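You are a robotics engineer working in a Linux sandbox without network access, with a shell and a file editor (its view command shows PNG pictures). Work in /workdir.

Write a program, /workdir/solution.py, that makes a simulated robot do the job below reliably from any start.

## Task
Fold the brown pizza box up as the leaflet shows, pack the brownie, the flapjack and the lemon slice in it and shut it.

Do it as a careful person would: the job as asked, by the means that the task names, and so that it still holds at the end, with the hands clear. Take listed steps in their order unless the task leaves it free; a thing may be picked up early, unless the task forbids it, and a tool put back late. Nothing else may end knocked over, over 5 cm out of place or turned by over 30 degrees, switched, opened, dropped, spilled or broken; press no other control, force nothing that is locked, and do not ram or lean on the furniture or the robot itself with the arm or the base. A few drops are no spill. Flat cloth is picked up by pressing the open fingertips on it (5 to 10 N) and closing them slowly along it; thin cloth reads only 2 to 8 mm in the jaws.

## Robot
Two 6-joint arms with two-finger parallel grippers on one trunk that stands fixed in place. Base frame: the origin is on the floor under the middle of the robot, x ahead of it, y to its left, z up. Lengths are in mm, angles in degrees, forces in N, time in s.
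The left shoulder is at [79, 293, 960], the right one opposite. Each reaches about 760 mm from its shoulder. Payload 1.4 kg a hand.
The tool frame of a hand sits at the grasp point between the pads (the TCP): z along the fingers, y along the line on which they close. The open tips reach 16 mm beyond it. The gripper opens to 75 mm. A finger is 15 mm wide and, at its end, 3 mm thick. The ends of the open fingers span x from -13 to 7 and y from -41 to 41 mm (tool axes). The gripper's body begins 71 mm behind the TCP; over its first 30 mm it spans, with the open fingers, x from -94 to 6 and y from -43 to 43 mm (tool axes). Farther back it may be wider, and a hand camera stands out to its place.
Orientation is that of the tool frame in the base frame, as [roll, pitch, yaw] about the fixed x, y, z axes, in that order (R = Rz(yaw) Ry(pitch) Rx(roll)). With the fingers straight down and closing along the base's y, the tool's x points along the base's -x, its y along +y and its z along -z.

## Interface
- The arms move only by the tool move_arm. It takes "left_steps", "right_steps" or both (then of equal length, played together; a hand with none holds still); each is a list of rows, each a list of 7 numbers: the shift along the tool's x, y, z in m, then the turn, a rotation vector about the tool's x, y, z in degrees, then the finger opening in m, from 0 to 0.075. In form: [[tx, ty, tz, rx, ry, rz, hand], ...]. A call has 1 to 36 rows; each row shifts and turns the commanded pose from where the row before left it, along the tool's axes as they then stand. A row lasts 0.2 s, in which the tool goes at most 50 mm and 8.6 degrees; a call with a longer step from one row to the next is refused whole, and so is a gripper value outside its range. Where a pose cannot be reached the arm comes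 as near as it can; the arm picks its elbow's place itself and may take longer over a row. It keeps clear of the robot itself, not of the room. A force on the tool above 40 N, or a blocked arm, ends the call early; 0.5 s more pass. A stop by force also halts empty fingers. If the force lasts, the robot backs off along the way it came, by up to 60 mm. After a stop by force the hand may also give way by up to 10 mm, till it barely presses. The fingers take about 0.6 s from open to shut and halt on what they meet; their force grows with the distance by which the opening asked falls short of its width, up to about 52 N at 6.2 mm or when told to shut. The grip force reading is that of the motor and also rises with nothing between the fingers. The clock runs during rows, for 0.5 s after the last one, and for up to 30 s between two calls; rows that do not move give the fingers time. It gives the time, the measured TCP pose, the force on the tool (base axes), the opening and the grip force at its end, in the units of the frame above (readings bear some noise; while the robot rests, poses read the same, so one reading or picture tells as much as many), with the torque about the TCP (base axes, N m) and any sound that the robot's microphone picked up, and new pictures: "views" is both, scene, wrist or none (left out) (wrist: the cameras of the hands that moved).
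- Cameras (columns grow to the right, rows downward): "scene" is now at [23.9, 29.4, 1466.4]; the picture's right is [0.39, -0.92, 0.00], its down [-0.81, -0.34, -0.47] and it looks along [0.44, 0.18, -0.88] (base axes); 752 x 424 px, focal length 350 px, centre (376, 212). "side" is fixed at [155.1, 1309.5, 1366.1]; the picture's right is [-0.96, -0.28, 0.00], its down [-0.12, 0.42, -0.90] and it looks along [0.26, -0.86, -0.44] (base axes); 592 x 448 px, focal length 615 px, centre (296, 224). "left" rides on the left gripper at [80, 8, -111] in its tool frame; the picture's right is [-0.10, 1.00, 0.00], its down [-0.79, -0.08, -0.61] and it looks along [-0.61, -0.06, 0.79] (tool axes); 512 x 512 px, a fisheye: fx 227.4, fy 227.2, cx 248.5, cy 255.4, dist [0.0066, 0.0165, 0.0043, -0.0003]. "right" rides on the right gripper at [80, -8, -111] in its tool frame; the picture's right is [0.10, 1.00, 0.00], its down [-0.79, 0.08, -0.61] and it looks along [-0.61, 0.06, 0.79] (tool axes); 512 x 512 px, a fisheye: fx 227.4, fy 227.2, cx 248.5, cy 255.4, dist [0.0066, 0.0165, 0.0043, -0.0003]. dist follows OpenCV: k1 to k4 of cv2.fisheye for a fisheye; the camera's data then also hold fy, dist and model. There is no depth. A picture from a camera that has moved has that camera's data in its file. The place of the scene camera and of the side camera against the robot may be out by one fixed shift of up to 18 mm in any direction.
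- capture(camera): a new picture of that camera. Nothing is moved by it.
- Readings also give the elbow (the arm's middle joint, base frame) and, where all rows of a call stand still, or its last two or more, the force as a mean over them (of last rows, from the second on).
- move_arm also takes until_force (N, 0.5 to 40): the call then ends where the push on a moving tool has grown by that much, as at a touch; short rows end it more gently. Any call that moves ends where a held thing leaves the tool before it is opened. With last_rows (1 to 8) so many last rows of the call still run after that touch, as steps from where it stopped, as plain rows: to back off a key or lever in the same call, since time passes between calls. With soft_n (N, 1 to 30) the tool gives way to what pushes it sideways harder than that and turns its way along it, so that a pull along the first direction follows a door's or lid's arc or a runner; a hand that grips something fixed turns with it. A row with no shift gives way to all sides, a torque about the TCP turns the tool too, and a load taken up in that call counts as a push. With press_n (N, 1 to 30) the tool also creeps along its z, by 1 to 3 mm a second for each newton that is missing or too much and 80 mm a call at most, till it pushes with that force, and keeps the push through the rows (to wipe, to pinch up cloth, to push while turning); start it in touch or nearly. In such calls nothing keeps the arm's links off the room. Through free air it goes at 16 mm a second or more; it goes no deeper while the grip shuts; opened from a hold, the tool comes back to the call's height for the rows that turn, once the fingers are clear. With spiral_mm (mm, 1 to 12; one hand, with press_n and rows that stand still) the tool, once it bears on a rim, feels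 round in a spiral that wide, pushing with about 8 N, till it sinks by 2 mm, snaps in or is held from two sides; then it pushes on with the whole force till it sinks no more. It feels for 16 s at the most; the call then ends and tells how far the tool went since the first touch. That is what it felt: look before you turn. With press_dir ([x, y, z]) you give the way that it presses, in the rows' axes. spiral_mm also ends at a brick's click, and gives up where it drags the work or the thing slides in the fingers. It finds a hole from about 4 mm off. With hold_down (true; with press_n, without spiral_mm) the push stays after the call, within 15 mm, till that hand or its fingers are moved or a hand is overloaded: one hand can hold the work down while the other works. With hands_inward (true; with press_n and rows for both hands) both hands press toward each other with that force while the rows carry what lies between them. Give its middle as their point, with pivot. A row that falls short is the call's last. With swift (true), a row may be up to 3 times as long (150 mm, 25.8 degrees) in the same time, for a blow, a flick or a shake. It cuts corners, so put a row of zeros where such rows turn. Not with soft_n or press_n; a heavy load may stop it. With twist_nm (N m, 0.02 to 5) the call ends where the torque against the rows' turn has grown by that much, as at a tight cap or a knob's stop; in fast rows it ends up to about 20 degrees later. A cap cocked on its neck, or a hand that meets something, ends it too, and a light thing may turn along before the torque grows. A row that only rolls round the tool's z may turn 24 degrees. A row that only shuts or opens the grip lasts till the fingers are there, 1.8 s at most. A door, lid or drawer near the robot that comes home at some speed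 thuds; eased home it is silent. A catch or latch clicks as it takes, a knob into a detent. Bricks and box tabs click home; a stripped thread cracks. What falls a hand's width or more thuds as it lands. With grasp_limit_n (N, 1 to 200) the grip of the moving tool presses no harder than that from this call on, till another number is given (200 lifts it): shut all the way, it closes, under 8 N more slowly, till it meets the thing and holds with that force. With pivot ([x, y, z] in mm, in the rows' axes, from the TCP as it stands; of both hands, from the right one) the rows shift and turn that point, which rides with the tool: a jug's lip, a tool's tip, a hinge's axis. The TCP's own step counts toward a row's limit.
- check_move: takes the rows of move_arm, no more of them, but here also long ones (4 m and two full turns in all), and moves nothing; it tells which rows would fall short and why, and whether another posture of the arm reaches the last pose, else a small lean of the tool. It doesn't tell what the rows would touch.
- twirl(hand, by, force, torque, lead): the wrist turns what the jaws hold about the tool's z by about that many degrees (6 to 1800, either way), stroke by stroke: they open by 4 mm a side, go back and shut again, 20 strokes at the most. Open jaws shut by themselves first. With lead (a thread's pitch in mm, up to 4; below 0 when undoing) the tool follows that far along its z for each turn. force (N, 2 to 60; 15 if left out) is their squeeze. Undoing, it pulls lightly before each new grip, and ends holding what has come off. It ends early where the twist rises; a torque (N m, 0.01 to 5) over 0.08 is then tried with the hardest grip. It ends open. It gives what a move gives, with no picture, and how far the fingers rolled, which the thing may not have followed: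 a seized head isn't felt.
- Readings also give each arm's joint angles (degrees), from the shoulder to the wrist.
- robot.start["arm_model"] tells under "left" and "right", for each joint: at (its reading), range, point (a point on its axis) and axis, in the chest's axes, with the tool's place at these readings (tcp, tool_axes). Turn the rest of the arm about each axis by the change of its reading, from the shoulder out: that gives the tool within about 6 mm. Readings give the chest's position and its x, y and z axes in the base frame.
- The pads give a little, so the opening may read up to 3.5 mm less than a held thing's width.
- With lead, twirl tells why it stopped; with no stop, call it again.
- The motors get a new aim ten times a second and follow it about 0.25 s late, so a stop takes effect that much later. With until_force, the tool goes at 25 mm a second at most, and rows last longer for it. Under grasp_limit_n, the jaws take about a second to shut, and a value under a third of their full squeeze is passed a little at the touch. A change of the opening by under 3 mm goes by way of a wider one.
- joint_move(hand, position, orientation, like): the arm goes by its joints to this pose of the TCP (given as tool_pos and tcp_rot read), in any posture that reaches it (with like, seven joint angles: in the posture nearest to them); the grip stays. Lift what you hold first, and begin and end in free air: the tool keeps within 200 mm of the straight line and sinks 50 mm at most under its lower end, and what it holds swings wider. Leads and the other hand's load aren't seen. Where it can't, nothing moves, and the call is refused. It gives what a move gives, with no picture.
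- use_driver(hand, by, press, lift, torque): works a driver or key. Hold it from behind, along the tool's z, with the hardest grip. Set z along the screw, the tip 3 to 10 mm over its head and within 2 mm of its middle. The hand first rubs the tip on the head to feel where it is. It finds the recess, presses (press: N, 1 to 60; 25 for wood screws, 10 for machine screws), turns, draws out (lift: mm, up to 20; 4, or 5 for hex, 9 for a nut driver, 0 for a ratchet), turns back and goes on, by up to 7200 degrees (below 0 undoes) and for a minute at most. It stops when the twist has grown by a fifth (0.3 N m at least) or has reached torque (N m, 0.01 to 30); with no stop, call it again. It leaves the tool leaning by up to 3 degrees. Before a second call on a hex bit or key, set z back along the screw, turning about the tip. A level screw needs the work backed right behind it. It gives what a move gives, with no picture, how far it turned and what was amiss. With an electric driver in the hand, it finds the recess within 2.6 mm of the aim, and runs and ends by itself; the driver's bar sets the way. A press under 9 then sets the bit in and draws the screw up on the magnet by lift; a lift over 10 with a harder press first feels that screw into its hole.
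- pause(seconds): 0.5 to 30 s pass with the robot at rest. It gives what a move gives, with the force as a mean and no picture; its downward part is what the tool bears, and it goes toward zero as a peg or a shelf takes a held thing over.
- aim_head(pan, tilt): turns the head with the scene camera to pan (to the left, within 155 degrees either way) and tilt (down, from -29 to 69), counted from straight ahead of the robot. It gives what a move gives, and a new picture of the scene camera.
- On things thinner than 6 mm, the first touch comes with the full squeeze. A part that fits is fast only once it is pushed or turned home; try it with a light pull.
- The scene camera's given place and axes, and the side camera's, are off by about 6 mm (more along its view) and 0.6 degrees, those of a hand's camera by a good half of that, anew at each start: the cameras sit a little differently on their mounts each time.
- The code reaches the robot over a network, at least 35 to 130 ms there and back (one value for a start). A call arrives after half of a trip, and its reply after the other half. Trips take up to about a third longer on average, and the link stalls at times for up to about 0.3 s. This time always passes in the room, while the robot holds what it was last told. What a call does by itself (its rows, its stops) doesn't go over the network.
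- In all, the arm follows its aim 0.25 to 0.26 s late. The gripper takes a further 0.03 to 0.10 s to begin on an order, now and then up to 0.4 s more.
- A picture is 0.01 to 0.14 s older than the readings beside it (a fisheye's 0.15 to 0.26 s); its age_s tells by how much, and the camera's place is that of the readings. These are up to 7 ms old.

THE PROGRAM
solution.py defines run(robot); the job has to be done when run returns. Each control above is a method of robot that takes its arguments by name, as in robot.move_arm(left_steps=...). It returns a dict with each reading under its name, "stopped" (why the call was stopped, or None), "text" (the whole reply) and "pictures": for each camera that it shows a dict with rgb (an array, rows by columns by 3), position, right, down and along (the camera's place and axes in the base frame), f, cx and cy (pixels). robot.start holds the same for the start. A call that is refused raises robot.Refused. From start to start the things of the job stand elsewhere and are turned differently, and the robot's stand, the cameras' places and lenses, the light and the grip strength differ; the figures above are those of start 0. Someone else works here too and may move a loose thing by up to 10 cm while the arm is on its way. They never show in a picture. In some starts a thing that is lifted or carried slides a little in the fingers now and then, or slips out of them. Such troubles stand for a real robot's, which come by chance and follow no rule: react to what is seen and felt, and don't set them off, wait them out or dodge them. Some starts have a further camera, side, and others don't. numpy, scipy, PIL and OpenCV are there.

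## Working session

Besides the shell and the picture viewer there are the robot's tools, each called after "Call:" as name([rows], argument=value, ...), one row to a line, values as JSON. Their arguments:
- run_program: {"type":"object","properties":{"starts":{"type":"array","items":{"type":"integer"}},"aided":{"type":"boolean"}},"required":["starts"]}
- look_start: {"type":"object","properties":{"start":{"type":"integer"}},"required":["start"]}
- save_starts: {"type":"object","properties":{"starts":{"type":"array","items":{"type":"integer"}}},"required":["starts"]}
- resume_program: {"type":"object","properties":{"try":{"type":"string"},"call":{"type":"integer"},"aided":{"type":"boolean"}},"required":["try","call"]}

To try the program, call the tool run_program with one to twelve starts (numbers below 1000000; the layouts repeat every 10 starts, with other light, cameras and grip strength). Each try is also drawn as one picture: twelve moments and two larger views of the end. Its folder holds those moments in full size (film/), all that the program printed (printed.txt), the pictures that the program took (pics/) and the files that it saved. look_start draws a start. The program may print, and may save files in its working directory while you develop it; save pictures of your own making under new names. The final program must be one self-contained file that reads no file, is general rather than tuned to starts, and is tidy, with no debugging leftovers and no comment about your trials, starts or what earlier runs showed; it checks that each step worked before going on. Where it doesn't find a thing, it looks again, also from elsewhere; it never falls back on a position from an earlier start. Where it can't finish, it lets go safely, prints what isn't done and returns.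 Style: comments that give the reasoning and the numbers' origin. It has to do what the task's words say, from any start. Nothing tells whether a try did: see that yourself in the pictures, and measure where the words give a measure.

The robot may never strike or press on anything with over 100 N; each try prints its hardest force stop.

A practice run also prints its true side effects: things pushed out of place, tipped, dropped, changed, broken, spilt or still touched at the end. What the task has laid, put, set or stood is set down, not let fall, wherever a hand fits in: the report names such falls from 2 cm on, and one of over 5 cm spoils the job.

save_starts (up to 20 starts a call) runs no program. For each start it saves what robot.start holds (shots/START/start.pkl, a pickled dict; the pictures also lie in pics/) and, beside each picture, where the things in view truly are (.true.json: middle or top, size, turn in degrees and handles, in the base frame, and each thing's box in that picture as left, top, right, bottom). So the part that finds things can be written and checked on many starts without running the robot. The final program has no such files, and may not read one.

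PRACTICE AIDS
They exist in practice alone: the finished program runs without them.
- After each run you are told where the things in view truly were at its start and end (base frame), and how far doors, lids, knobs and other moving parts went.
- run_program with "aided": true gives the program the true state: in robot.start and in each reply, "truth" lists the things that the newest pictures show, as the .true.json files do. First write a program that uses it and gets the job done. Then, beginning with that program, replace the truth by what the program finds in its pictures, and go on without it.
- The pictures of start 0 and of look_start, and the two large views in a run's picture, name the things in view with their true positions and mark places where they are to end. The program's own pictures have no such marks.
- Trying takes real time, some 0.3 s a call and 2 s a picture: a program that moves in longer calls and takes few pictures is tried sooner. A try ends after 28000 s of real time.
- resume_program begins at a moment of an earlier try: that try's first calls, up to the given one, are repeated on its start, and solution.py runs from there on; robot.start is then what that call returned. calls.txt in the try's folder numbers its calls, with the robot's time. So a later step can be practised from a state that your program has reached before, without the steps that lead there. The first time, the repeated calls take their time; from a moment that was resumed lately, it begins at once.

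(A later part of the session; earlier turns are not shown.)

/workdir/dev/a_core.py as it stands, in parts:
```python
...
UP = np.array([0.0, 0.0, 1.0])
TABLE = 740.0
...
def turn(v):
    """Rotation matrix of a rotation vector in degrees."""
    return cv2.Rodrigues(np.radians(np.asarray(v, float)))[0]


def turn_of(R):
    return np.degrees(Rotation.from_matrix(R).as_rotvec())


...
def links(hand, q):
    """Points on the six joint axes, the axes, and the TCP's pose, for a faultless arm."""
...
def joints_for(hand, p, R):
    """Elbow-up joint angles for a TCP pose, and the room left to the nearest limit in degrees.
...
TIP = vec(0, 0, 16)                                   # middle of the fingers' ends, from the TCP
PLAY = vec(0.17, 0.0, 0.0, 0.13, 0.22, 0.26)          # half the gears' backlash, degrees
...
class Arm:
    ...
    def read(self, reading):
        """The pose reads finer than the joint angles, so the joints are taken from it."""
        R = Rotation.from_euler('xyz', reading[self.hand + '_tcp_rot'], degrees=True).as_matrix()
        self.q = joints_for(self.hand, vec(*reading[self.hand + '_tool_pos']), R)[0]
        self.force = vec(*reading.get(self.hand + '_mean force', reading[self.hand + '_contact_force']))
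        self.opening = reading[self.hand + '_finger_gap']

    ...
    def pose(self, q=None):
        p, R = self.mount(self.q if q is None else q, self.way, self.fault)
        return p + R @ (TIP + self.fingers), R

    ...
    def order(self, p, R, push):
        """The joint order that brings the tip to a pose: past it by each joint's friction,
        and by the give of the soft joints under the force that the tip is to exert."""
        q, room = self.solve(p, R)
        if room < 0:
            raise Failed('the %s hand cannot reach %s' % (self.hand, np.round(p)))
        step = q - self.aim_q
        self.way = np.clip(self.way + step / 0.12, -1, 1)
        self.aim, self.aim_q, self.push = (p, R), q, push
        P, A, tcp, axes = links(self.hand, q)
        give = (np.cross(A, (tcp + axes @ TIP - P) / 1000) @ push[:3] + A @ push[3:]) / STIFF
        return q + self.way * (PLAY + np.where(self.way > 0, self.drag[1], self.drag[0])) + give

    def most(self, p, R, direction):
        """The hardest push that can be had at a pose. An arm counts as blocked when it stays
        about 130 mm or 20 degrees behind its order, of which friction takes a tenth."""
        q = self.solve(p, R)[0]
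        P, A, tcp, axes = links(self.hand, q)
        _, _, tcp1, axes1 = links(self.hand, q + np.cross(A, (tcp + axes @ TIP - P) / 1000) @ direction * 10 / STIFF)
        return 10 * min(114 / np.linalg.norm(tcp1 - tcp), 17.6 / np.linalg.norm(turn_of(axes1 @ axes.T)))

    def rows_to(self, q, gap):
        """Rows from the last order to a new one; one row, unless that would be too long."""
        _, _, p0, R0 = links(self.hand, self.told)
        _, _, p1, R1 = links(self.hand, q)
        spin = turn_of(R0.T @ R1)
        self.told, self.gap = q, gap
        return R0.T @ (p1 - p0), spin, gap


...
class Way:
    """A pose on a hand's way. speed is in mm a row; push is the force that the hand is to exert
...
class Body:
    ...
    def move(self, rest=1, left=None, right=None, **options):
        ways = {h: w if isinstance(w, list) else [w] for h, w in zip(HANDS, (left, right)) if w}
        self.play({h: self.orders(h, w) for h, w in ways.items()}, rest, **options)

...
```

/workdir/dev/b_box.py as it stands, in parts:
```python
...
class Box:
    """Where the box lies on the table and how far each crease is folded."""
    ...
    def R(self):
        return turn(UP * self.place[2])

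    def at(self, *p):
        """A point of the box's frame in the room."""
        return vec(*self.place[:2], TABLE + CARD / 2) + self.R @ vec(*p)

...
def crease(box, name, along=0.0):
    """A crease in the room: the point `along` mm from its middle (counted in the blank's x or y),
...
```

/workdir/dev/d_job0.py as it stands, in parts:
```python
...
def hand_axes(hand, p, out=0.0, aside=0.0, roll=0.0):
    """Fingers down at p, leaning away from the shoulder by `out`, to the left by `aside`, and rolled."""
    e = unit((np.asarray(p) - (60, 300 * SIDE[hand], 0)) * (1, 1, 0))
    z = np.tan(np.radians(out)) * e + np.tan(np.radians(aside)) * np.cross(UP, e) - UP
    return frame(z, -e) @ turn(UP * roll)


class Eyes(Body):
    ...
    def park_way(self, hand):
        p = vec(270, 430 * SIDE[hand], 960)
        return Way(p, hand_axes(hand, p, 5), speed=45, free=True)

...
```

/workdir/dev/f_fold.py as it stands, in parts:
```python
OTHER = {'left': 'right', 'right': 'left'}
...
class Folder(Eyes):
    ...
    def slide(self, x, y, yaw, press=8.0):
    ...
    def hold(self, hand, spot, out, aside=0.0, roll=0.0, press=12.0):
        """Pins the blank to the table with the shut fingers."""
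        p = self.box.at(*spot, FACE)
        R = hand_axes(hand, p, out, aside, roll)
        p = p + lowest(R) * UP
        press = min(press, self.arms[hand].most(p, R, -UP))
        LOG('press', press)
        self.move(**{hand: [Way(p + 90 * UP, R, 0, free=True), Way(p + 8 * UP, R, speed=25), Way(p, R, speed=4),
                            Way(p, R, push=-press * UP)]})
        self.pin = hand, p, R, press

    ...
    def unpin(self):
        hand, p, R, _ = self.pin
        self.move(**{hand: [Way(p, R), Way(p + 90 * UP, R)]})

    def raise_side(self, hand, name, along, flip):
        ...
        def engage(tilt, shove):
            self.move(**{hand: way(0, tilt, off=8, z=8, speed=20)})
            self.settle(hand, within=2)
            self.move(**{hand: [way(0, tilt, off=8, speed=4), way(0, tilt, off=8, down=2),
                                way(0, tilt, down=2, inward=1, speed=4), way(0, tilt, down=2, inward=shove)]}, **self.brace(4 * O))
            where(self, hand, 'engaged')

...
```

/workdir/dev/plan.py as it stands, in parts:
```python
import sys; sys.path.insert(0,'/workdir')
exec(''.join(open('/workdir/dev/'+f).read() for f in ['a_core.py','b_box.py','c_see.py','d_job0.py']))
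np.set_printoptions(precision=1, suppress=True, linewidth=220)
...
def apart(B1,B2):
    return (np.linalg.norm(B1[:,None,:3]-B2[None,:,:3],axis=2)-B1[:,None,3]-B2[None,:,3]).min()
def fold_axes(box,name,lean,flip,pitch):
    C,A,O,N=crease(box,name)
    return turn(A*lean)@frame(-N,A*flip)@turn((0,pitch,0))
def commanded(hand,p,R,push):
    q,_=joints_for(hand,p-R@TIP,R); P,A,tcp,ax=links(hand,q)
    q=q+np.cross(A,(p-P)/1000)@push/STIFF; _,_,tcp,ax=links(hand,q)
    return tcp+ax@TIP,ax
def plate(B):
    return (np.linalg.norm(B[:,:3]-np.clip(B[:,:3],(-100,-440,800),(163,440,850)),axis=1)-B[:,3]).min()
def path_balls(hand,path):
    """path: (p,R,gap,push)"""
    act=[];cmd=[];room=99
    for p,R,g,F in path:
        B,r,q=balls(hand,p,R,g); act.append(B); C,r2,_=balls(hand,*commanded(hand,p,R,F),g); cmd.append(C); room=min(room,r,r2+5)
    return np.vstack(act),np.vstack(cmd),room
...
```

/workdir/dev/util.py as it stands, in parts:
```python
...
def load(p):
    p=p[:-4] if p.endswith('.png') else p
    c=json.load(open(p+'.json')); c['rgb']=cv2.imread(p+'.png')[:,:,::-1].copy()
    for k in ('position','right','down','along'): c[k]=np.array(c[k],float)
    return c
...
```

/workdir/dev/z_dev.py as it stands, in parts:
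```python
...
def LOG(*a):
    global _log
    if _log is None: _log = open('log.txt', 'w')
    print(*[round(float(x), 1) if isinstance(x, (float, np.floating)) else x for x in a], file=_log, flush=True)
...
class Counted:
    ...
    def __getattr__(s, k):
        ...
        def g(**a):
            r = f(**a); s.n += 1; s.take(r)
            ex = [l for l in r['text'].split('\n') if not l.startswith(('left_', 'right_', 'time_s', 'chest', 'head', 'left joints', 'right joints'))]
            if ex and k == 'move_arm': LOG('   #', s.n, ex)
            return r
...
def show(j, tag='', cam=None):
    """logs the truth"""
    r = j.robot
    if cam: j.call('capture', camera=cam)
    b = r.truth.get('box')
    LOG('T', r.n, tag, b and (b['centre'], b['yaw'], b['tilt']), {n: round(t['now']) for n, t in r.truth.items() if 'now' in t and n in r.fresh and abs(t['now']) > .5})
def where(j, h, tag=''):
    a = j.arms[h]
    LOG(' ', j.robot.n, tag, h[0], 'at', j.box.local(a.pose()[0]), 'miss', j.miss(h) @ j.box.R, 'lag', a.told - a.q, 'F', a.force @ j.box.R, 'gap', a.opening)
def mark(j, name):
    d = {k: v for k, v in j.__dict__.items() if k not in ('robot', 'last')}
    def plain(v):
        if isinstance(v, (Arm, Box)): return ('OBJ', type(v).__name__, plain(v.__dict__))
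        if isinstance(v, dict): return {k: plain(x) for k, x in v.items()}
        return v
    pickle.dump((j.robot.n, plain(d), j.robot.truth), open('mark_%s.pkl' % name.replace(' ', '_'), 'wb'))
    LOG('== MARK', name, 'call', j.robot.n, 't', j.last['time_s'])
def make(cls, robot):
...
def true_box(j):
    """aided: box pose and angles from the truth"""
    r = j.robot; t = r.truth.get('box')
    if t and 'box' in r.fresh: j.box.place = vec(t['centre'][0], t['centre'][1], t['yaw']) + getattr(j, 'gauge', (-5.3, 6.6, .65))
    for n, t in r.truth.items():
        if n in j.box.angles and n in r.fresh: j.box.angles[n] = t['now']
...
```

```bash
cd /workdir; python3 - <<'E'
import json,glob
for s in range(10):
    seen={}
    for f in glob.glob(f'shots/{s}/pics/*.true.json')+glob.glob(f'shots/{s+10}/pics/*.true.json'):
        d=json.load(open(f)); d=d if isinstance(d,list) else d.get('things',d)
        for t in d:
            if t['name'] in('brownie','flapjack','lemon slice','brown pizza box'): seen[t['name']]=[round(x) for x in (t.get('centre') or t.get('middle'))[:2]]+[round(t.get('yaw',0))]
    print(s,{k[:7]:v for k,v in sorted(seen.items())})
E
```

```text
0 {'brown p': [458, 228, -4], 'brownie': [405, -169, -7], 'flapjac': [408, -67, -80], 'lemon s': [685, -143, 64]}
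1 {'brown p': [496, 136, 2], 'brownie': [418, -224, 92], 'flapjac': [545, -190, 36], 'lemon s': [711, -198, 18]}
2 {'brown p': [497, 46, 17], 'brownie': [374, -317, 42], 'flapjac': [518, -269, 28], 'lemon s': [666, -298, 90]}
3 {'brown p': [457, 71, 22], 'brownie': [300, -272, 165], 'flapjac': [467, -188, -166], 'lemon s': [460, -303, -168]}
4 {'brown p': [389, 133, -11], 'brownie': [327, -164, 137], 'flapjac': [475, -177, 128], 'lemon s': [594, -144, 126]}
5 {'brown p': [479, 292, 21], 'brownie': [408, -150, -4], 'flapjac': [396, -24, -55], 'lemon s': [528, -44, 160]}
6 {'brown p': [492, 44, 18], 'brownie': [371, -211, 83], 'flapjac': [484, -273, -77], 'lemon s': [611, -240, 16]}
7 {'brown p': [445, 280, 12], 'brownie': [331, -145, -84], 'flapjac': [580, -146, -82], 'lemon s': [432, -47, 159]}
8 {'brown p': [457, 251, -16], 'brownie': [398, -256, -160], 'flapjac': [479, -40, 124], 'lemon s': [634, -75, -105]}
9 {'brown p': [522, 115, 9], 'brownie': [409, -139, -82], 'flapjac': [564, -153, -129], 'lemon s': [704, -135, -87]}
```

```bash
cd /workdir/dev; python3 - <<'E'
s=open('a_core.py').read()
s=s.replace("""        \"\"\"The hardest push that can be had at a pose. An arm counts as blocked when it stays
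        about 130 mm or 20 degrees behind its order, of which friction takes a tenth.\"\"\"""","""        \"\"\"The hardest push that can be had at a pose. An arm counts as blocked when it stays about
        125 mm behind its order, or 88 mm above it, of which friction takes some 10 mm.\"\"\"""")
s=s.replace("        _, _, tcp1, axes1 = links","        _, _, tcp1, _ = links")
s=s.replace("min(114 / np.linalg.norm(tcp1 - tcp), 17.6 / np.linalg.norm(turn_of(axes1 @ axes.T)))","min(110 / np.linalg.norm(tcp1 - tcp), 75 / abs(tcp1 - tcp)[2])")
open('a_core.py','w').write(s)
E
cat > t6.py <<'E'
exec(open('plan.py').read())
import itertools
for place in [(403.7,253.6,-5.3),(370,250,-10),(400,150,-5)]:
  b=Box(*place); res=[]
  works=[]
  for along,flip in itertools.product((-60,-30,0,30),(1,-1)):
    C,A,O,N=crease(b,'side-',along); path=[]
    for t in (0,30,60,90,120,150):
      d=turn(A*t)@O; path.append((C+53*d,fold_axes(b,'side-',-5,flip,0),0,4.6*np.cross(A,d)-(7 if t<40 else 3)*d))
    a2,c2,room2=path_balls('left',path)
    if room2>12: works.append((along,flip,a2,c2,min(room2,plate(a2),plate(c2)+10)))
  for along,flip,a2,c2,room2 in works:
   for X in (10,30):
    for out,aside,roll in itertools.product((15,25,35,42,48),(-20,0,20),(-90,-45,0,45,90)):
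      p=b.at(X,along-10,2); R=hand_axes('right',p,out,aside,roll)
      if joints_for('right',p-R@TIP,R)[1]<13: continue
      for F in np.arange(16,7,-.5):
        pc,Rc=commanded('right',p,R,-F*UP-3.5*b.R[:,0]); o=pc-Rc@TIP-p+R@TIP
        if abs(o[2])<75 and np.linalg.norm(o)<110: break
      a,c,room=path_balls('right',[(p,R,0,-F*UP)])
      m=min(apart(a,a2),apart(c,c2)+10)
      if m>12 and (a[:,2]-a[:,3]).min()-TABLE>8: res.append((F,round(m),along,flip,round(room2),X,out,aside,roll,round(room)))
  print(place); [print('  ',r) for r in sorted(res,reverse=True)[:6]]
E
python3 t6.py
```

```text
(403.7, 253.6, -5.3)
   (np.float64(12.0), 16, -60, -1, 19, 10, 35, 20, 0, 20)
   (np.float64(11.5), 33, -60, -1, 19, 30, 35, 20, 0, 13)
   (np.float64(11.5), 33, -60, -1, 19, 10, 35, 20, 45, 24)
   (np.float64(11.0), 29, -60, -1, 19, 30, 35, 20, 45, 17)
   (np.float64(10.5), 38, -60, -1, 19, 10, 42, 20, 45, 42)
   (np.float64(10.5), 32, -60, -1, 19, 30, 42, 20, 0, 32)
(370, 250, -10)
   (np.float64(11.5), 13, -60, 1, 0, 10, 42, 20, 45, 59)
   (np.float64(10.5), 25, -60, 1, 0, 10, 48, 20, 45, 62)
   (np.float64(10.5), 14, -30, 1, 0, 10, 42, 20, 45, 40)
   (np.float64(10.0), 35, 0, -1, 13, 30, 42, 20, 0, 14)
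   (np.float64(10.0), 25, 0, -1, 13, 10, 42, 20, 0, 19)
   (np.float64(10.0), 21, -60, 1, 0, 30, 48, 20, 45, 61)
(400, 150, -5)
   (np.float64(12.0), 16, 30, -1, 15, 10, 35, 20, 0, 26)
   (np.float64(11.5), 33, 30, -1, 15, 10, 35, 20, 45, 29)
   (np.float64(11.5), 32, 30, -1, 15, 30, 35, 20, 0, 18)
   (np.float64(11.0), 28, 30, -1, 15, 30, 35, 20, 45, 22)
   (np.float64(10.5), 37, 30, -1, 15, 10, 42, 20, 45, 48)
   (np.float64(10.5), 31, 30, -1, 15, 30, 42, 20, 0, 37)
```

```bash
cd /workdir/dev; cat > e.py <<'E'
def look(j):
    b = j.box; p = b.at(-60, 0, 200)
    j.move(right=j.park_way('right'), left=Way(p, hand_axes('left', p, 5), 40, free=True))
    show(j, 'look', 'left'); true_box(j); LOG(b.place)
def run(robot):
    j = make(Folder, robot); b = j.box
    p = b.at(-160, -60, 100); j.move(left=Way(p, fold_axes(b, 'side-', 5, -1), 0, free=True))
    j.hold('right', (10, -66), 35, 20, 45, 11.3)
    j.raise_side('left', 'side-', -60, -1); j.unpin(); true_box(j); mark(j, 'B')
    j.slide(362, 275, -5); look(j); mark(j, 'C')
    p = b.at(160, -20, 100); j.move(left=Way(p, fold_axes(b, 'side+', 5, 1), 0, free=True))
    j.hold('right', (0, -62), 42, 0, 0, 13)
    j.raise_side('left', 'side+', -55, 1); j.unpin(); look(j); mark(j, 'D')
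E
../mk -r 042 A f_fold.py e.py && ./dry
```

```text
resume 042_start4 call 43
dry ok {'left': np.float64(16.4), 'leftlag': np.float64(12.7), 'right': np.float64(12.5), 'rightlag': np.float64(8.2)}
```

Call:
resume_program(try="042_start4", call=43, aided=true)

```text
start 4: the program crashed; ended at 114 s after 8 calls; force stops 0; side effects: bake box is still touched; bake box left side is still touched; picture: runs/045_start4/film.png
truly, at the start (base frame, mm): brown pizza box middle [389.0, 133.0, 741.0], turned -11.0 degrees; brownie middle [327.0, -165.0, 750.0], turned 137.0 degrees; brown pizza box inside top [389.0, 135.0, 743.0], turned -11.0 degrees; flapjack middle [475.0, -177.0, 750.0], turned 128.0 degrees; lemon slice middle [594.0, -144.0, 750.0], turned 126.0 degrees; brown pizza box left side middle [273.0, 156.0, 741.0], turned to 0.0 degrees (shut 90.0, open 0.0); brown pizza box back wall middle [412.0, 254.0, 741.0], turned to -0.0 degrees (shut 90.0, open 0.0); brown pizza box left back ear middle [296.0, 276.0, 741.0], turned to 0.0 degrees (shut 90.0, open 0.0); brown pizza box right side middle [505.0, 110.0, 741.0], turned to 0.0 degrees (shut 90.0, open 0.0); brown pizza box front wall middle [365.0, 12.0, 741.0], turned to -0.0 degrees (shut 90.0, open 0.0); brown pizza box left front ear middle [249.0, 35.0, 741.0], turned to -0.0 degrees (shut 90.0, open 0.0); brown pizza box right back ear middle [528.0, 230.0, 741.0], turned to 0.0 degrees (shut 90.0, open 0.0); brown pizza box wall top middle [359.0, -17.0, 741.0], turned to -0.0 degrees (shut 90.0, open 0.0); brown pizza box lid middle [435.0, 370.0, 741.0], turned to 0.0 degrees (shut 90.0, open 0.0); brown pizza box left lid wing middle [330.0, 394.0, 741.0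], turned to 0.0 degrees (shut 90.0, open 0.0); brown pizza box inner wall middle [353.0, -46.0, 741.0], turned to -0.0 degrees (shut 90.0, open 0.0)
truly, at the end (base frame, mm): brown pizza box middle [410.0, 247.0, 741.0], turned -6.0 degrees; brownie middle [327.0, -165.0, 750.0], turned 137.0 degrees; brown pizza box inside top [410.0, 249.0, 743.0], turned -6.0 degrees; flapjack middle [475.0, -177.0, 750.0], turned 128.0 degrees; lemon slice middle [594.0, -144.0, 750.0], turned 126.0 degrees; brown pizza box front wall middle [396.0, 125.0, 742.0], turned to 0.1 degrees (shut 90.0, open 0.0); brown pizza box left side middle [292.0, 260.0, 741.0], turned to -0.0 degrees (shut 90.0, open 0.0); brown pizza box left front ear middle [279.0, 138.0, 742.0], turned to 0.0 degrees (shut 90.0, open 0.0); brown pizza box wall top middle [393.0, 95.0, 742.0], turned to -0.1 degrees (shut 90.0, open 0.0); brown pizza box inner wall middle [389.0, 66.0, 742.0], turned to 0.1 degrees (shut 90.0, open 0.0); brown pizza box right front ear middle [513.0, 112.0, 742.0], turned to 0.1 degrees (shut 90.0, open 0.0); brown pizza box right side middle [527.0, 234.0, 742.0], turned to 0.0 degrees (shut 90.0, open 0.0); brown pizza box left back ear middle [306.0, 382.0, 742.0], turned to 0.2 degrees (shut 90.0, open 0.0); brown pizza box back wall middle [423.0, 370.0, 741.0], turned to 0.0 degrees (shut 90.0, open 0.0); brown pizza box right back ear middle [540.0, 356.0, 742.0], turned to 0.0 degrees (shut 90.0, open 0.0); brown pizza box left lid wing middle [329.0, 502.0, 742.0], turned to 0.3 degrees (shut 90.0, open 0.0)
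truly, parts that move: brown pizza box left side turns from 90 (shut) to 0 (open) degrees: 0 at the start, 0 to 0.1 on the way, -0 at the end; brown pizza box back wall turns from 90 (shut) to 0 (open) degrees: -0 at the start, -0 to -0 on the way, 0 at the end; brown pizza box left back ear turns from 90 (shut) to 0 (open) degrees: 0 at the start, 0 to 0.2 on the way, 0.2 at the end; brown pizza box right side turns from 90 (shut) to 0 (open) degrees: 0 at the start, 0 to 0 on the way, 0 at the end; brown pizza box front wall turns from 90 (shut) to 0 (open) degrees: -0 at the start, -0 to 0.1 on the way, 0.1 at the end; brown pizza box left front ear turns from 90 (shut) to 0 (open) degrees: -0 at the start, -0 to -0 on the way, 0 at the end; brown pizza box right back ear turns from 90 (shut) to 0 (open) degrees: 0 at the start, 0 to 0 on the way, 0 at the end; brown pizza box wall top turns from 90 (shut) to 0 (open) degrees: -0 at the start, -0.1 to -0 on the way, -0.1 at the end
Traceback (most recent call last):
  File "solution.py", line 793, in run
    j.raise_side('left', 'side-', -60, -1); j.unpin(); true_box(j); mark(j, 'B')
    ~~~~~~~~~~~~^^^^^^^^^^^^^^^^^^^^^^^^^^
  File "solution.py", line 695, in raise_side
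    engage(5, 7)
    ~~~~~~^^^^^^
  File "solution.py", line 689, in engage
    self.move(**{hand: [way(0, tilt, off=8, speed=4), way(0, tilt, off=8, down=2),
    ~~~~~~~~~^^^^^^^^^^^^^^^^^^^^^^^^^^^^^^^^^^^^^^^^^^^^^^^^^^^^^^^^^^^^^^^^^^^^^
  File "solution.py", line 244, in move
    self.play({h: self.orders(h, w) for h, w in ways.items()}, rest, **options)
    ~~~~~~~~~^^^^^^^^^^^^^^^^^^^^^^^^^^^^^^^^^^^^^^^^^^^^^^^^^^^^^^^^^^^^^^^^^^
  File "solution.py", line 239, in play
    raise Failed('a move was cut short: %s' % (reply['stopped'] or [
<run_path>.Failed: a move was cut short: stopped in row 8 (right hand): the arm was blocked; the commanded pose is now the measured one
```

```bash
cd /workdir; ./lg 220
```

```text
press 11.3
 # 51 ['stops so far: 1', 'stopped in row 8 (right hand): the arm was blocked; the commanded pose is now the measured one']
```

```bash
cd /workdir/dev; python3 - <<'E'
s=open('a_core.py').read()
i=s.index("    def most("); k=s.index("    def rows_to(")
s=s[:i]+s[k:]
s=s.replace("""        return q + self.way * (PLAY + np.where(self.way > 0, self.drag[1], self.drag[0])) + give
""","""        q = q + self.way * (PLAY + np.where(self.way > 0, self.drag[1], self.drag[0]))
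        # An arm counts as blocked once it stays 130 mm behind its order, or 90 mm above it.
        for share in np.arange(1, 0, -0.03):
            behind = links(self.hand, q + share * give)[2] - tcp
            if np.linalg.norm(behind) < 120 and behind[2] > -82:
                break
        return q + share * give
""")
open('a_core.py','w').write(s)
s=open('f_fold.py').read()
s=s.replace("""        press = min(press, self.arms[hand].most(p, R, -UP))
        LOG('press', press)
""","")
s=s.replace("where(self, hand, 'engaged')","where(self, hand, 'engaged'); where(self, OTHER[hand], 'pin')")
open('f_fold.py','w').write(s)
s=open('z_dev.py').read()
s=s.replace("if ex and k == 'move_arm'","ex = [l for l in ex if not l.startswith('stops so far')]\n            if ex and k == 'move_arm'")
s=s.replace("'lag', a.told - a.q, 'F', a.force @ j.box.R, 'gap', a.opening)","'off', (links(h, a.told)[2] - links(h, a.q)[2]).round(), 'F', a.force @ j.box.R, 'gap', a.opening)")
open('z_dev.py','w').write(s)
E
../mk -r 042 A f_fold.py e.py && ./dry
```

```text
resume 042_start4 call 43
dry ok {'left': np.float64(16.4), 'leftlag': np.float64(12.7), 'right': np.float64(12.5), 'rightlag': np.float64(7.4)}
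```

Call:
resume_program(try="042_start4", call=43, aided=true)

```text
start 4: the program crashed; ended at 144 s after 27 calls; force stops 0; side effects: bake box is still touched; bake box left side is still touched; picture: runs/046_start4/film.png
truly, at the start (base frame, mm): brown pizza box middle [389.0, 133.0, 741.0], turned -11.0 degrees; brownie middle [327.0, -165.0, 750.0], turned 137.0 degrees; brown pizza box inside top [389.0, 135.0, 743.0], turned -11.0 degrees; flapjack middle [475.0, -177.0, 750.0], turned 128.0 degrees; lemon slice middle [594.0, -144.0, 750.0], turned 126.0 degrees; brown pizza box left side middle [273.0, 156.0, 741.0], turned to 0.0 degrees (shut 90.0, open 0.0); brown pizza box back wall middle [412.0, 254.0, 741.0], turned to -0.0 degrees (shut 90.0, open 0.0); brown pizza box left back ear middle [296.0, 276.0, 741.0], turned to 0.0 degrees (shut 90.0, open 0.0); brown pizza box right side middle [505.0, 110.0, 741.0], turned to 0.0 degrees (shut 90.0, open 0.0); brown pizza box front wall middle [365.0, 12.0, 741.0], turned to -0.0 degrees (shut 90.0, open 0.0); brown pizza box left front ear middle [249.0, 35.0, 741.0], turned to -0.0 degrees (shut 90.0, open 0.0); brown pizza box right back ear middle [528.0, 230.0, 741.0], turned to 0.0 degrees (shut 90.0, open 0.0); brown pizza box wall top middle [359.0, -17.0, 741.0], turned to -0.0 degrees (shut 90.0, open 0.0); brown pizza box lid middle [435.0, 370.0, 741.0], turned to 0.0 degrees (shut 90.0, open 0.0); brown pizza box left lid wing middle [330.0, 394.0, 741.0], turned to 0.0 degrees (shut 90.0, open 0.0); brown pizza box inner wall middle [353.0, -46.0, 741.0], turned to -0.0 degrees (shut 90.0, open 0.0)
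truly, at the end (base frame, mm): brown pizza box middle [413.0, 247.0, 741.0], turned -6.0 degrees; brownie middle [327.0, -165.0, 750.0], turned 137.0 degrees; brown pizza box inside top [414.0, 249.0, 743.0], turned -6.0 degrees; flapjack middle [475.0, -177.0, 750.0], turned 128.0 degrees; lemon slice middle [594.0, -144.0, 750.0], turned 126.0 degrees; brown pizza box front wall middle [400.0, 125.0, 742.0], turned to 0.1 degrees (shut 90.0, open 0.0); brown pizza box left side middle [296.0, 260.0, 741.0], turned to -0.0 degrees (shut 90.0, open 0.0); brown pizza box left front ear middle [283.0, 138.0, 742.0], turned to 0.0 degrees (shut 90.0, open 0.0); brown pizza box wall top middle [397.0, 95.0, 742.0], turned to -0.1 degrees (shut 90.0, open 0.0); brown pizza box inner wall middle [394.0, 66.0, 742.0], turned to 0.1 degrees (shut 90.0, open 0.0); brown pizza box right front ear middle [518.0, 113.0, 742.0], turned to 0.2 degrees (shut 90.0, open 0.0); brown pizza box right side middle [531.0, 235.0, 742.0], turned to 0.1 degrees (shut 90.0, open 0.0); brown pizza box left back ear middle [309.0, 382.0, 742.0], turned to 0.2 degrees (shut 90.0, open 0.0); brown pizza box back wall middle [426.0, 370.0, 742.0], turned to 0.0 degrees (shut 90.0, open 0.0); brown pizza box right back ear middle [543.0, 357.0, 742.0], turned to 0.0 degrees (shut 90.0, open 0.0); brown pizza box left lid wing middle [332.0, 502.0, 742.0], turned to 0.3 degrees (shut 90.0, open 0.0)
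truly, parts that move: brown pizza box left side turns from 90 (shut) to 0 (open) degrees: 0 at the start, 0 to 0.2 on the way, -0 at the end; brown pizza box back wall turns from 90 (shut) to 0 (open) degrees: -0 at the start, -0 to -0 on the way, 0 at the end; brown pizza box left back ear turns from 90 (shut) to 0 (open) degrees: 0 at the start, 0 to 0.2 on the way, 0.2 at the end; brown pizza box right side turns from 90 (shut) to 0 (open) degrees: 0 at the start, 0 to 0.1 on the way, 0.1 at the end; brown pizza box front wall turns from 90 (shut) to 0 (open) degrees: -0 at the start, -0 to 0.1 on the way, 0.1 at the end; brown pizza box left front ear turns from 90 (shut) to 0 (open) degrees: -0 at the start, -0 to -0 on the way, 0 at the end; brown pizza box right back ear turns from 90 (shut) to 0 (open) degrees: 0 at the start, 0 to 0 on the way, 0 at the end; brown pizza box wall top turns from 90 (shut) to 0 (open) degrees: -0 at the start, -0.1 to -0 on the way, -0.1 at the end
Traceback (most recent call last):
  File "solution.py", line 790, in run
    j.raise_side('left', 'side-', -60, -1); j.unpin(); true_box(j); mark(j, 'B')
    ~~~~~~~~~~~~^^^^^^^^^^^^^^^^^^^^^^^^^^
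  File "solution.py", line 698, in raise_side
    engage(-5, 6)
    ~~~~~~^^^^^^^
  File "solution.py", line 685, in engage
    self.move(**{hand: [way(0, tilt, off=8, speed=4), way(0, tilt, off=8, down=2),
    ~~~~~~~~~^^^^^^^^^^^^^^^^^^^^^^^^^^^^^^^^^^^^^^^^^^^^^^^^^^^^^^^^^^^^^^^^^^^^^
  File "solution.py", line 242, in move
    self.play({h: self.orders(h, w) for h, w in ways.items()}, rest, **options)
    ~~~~~~~~~^^^^^^^^^^^^^^^^^^^^^^^^^^^^^^^^^^^^^^^^^^^^^^^^^^^^^^^^^^^^^^^^^^
  File "solution.py", line 237, in play
    raise Failed('a move was cut short: %s' % (reply['stopped'] or [
<run_path>.Failed: a move was cut short: stopped in row 8 (right hand): the arm was blocked; the commanded pose is now the measured one
```

```bash
cd /workdir; ./lg 220
```

```text
 51 engaged l at [-145.4 -59.2 -1.2] miss [2.4 0.8 0.2] off [60. -9. 8.] F [-8.9 0.6 2.8] gap 0.0
 51 pin r at [-2.2 -65.3 0.7] miss [-12.2 0.7 -3.4] off [-52. -49. -78.] F [0.9 -2.7 12.5] gap 0.0
 52 first l at [-66.3 -66. 49.3] miss [72.1 -6. 15.2] off [7. 1. 6.] F [0.4 -0.7 -1.9] gap 0.0
T 53 first ([410.0, 247.0, 741.0], -6.0, 0) {}
 59 engaged l at [-144.6 -58.8 0.2] miss [3.2 1.2 1.7] off [48. -5. 10.] F [-8.2 1.8 4.7] gap 0.0
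 59 pin r at [-1.8 -65.1 0.6] miss [-11.8 0.9 -3.6] off [-52. -49. -78.] F [2.2 -2.1 12.6] gap 0.0
 60 second l at [-75.1 -63.5 52.4] miss [54.8 -3.5 18.5] off [5. 1. 5.] F [-0.8 -0.1 -2.4] gap 0.0
T 61 second ([411.0, 247.0, 741.0], -6.0, 0) {}
 64 engaged l at [-143.6 -59.9 -1.1] miss [4.2 0.1 0.4] off [58. -8. 9.] F [-7.4 -1.3 2.2] gap 0.0
 64 pin r at [-1.4 -65.1 0.5] miss [-11.4 0.9 -3.6] off [-52. -49. -78.] F [2.2 -1.4 12.6] gap 0.0
 65 first l at [-68.2 -66.8 48.3] miss [70.3 -6.8 14.2] off [8. 2. 7.] F [-0.5 -0.2 -2.] gap 0.0
T 66 first ([412.0, 247.0, 741.0], -6.0, 0) {}
 # 70 ['stopped in row 8 (right hand): the arm was blocked; the commanded pose is now the measured one']
```

```bash
cd /workdir; cut -c1-200 runs/040*/log.txt | sed 's/  */ /g' | head -50; sed -n '/^def run/,$p' runs/040*/solution.py | cut -c1-220 | head -60
```

```text
 48 r at [ 3.7 -76.7 1.7] miss [-1.3 -4.7 -4.4] lag [-1.4 5.9 3.2 6.3 2.2 -0.3] F [-4.4 -1.4 17.9] gap 0.0
shove tip [142. -65. -0.] side 0.0 rel -0.0 lag [ 0.8 1.2 2.4 9. -0.1 -1.3] [370.0, 247.0, 741.0] -1.0
8 tip [143.3 -65.4 6.4] side 5.2 rel 1.6 lag [ 0.9 -1.1 1. 10.3 -1. -1.2] [370.0, 247.0, 741.0] -1.0
16 tip [141.1 -65.6 13.4] side 12.8 rel 1.6 lag [ 0.9 -0.8 2.2 11.6 -1.1 -1.6] [370.0, 247.0, 741.0] -1.0
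24 tip [140.4 -65.4 14.1] side 13.9 rel 1.3 lag [ 1. -1.6 2.8 12.8 -0.9 -1.2] [370.0, 247.0, 741.0] -1.0
32 tip [136.5 -62.3 20.5] side 21.1 rel 1.3 lag [ 1. -0.8 2.2 13.5 -1.5 -2. ] [368.0, 248.0, 741.0] 0.0
40 tip [134. -62.2 25.5] side 27.5 rel 0.9 lag [ 1.1 -1. 2.9 13.5 -1.2 -2. ] [368.0, 248.0, 741.0] 0.0
50 tip [ 49.4 -56.5 20.5] side 8.0 rel 13.1 lag [ 0.3 -1.4 0.5 0.7 -0.4 -0.5] [368.0, 248.0, 741.0] 0.0
set tip [160. -65.4 59.2] side 8.0 rel 51.8 lag [-0.3 1.3 -1.1 -0.1 -0.5 0.6] [368.0, 248.0, 741.0] 0.0
== MARK B call 68 t 126.2
def run(robot):
    j = make(Folder, robot); b = j.box; hand = 'left'; name = 'side+'; arm = j.arms[hand]; ear = 'front ear+'
    spot = (5, -72)
    Rh = hand_axes('right', b.at(*spot, 0), 42, 0, 0)
    hold = j.hold_ways('right', spot, Rh, 13)
    j.move(left=Way(b.at(150, -20, 90), fold_axes(b, name, 4, 1, 0), 0, free=True))
    j.move(right=hold[:2]); j.settle('right'); j.move(right=hold[2:] + [Way(hold[-1].p, Rh, push=-13 * UP + 3.5 * b.R[:, 0])]); where(j, 'right')
    for Y, tilt, shove, down in ((-65, 5, 7, 2), (-65, 12, 7, 2)):
        C, A, O, N = crease(b, name, Y); L = 53.2
        R = fold_axes(b, name, tilt, 1, 0); jaw = turn(A * tilt) @ O
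        def way(t=0, off=0.0, z=0.0, **more):
            edge = C + turn(A * t) @ O * L
            return Way(edge + (off + 3) * O + (z - FACE) * UP, R, 0, at=edge, **more)
        j.move(left=[way(off=7, z=70, free=True), way(off=7, z=8, speed=20)])
        j.settle(hand)
        j.move(left=[way(off=7, speed=4), way(off=7, push=-down * UP), way(push=-down * UP - O, speed=4), way(push=-down * UP - shove * O)], rest=1)
        def note(tag):
            j.call('capture', camera=hand); t = j.robot.truth; p, Rn = arm.pose(); a = t[name]['now']
            LOG(tag, 'tip', b.local(p), 'side %.1f rel %.1f' % (a, b.local(p)[2] - L * sind(a)), 'lag', arm.told - arm.q, t['box']['centre'], t['box']['yaw'])
        note('shove')
        for t in (8, 16, 24, 32, 40, 50, 60, 70):
            d = turn(A * t) @ O
            j.move(left=[way(u, z=4, push=-shove * d + min(u * .3, 3.3 + u * .02) * np.cross(A, d)) for u in (t - 4, t)], rest=0); note(t)
            if np.linalg.norm(j.miss(hand)[:2]) > 25: break
        p, R1 = arm.pose()
        j.move(left=[Way(p, R1), way(off=10, z=60)]); note('set')
        if j.robot.truth[name]['now'] > 4: break
    true_box(j); mark(j, 'B')

RESUME = 'gASVvRkAAAAAAABLKn2UKIwEYXJtc5R9lCiMBGxlZnSUjANPQkqUjANBcm2UfZQojARoYW5klGgDjAVmYXVsdJSMFm51bXB5Ll9jb3JlLm11bHRpYXJyYXmUjAxfcmVjb25zdHJ1Y3SUk5SMBW51bXB5lIwHbmRhcnJheZSTlEsAhZRDAWKUh5RSlChLAUsShZRoDIwFZHR5cGWUk5
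```

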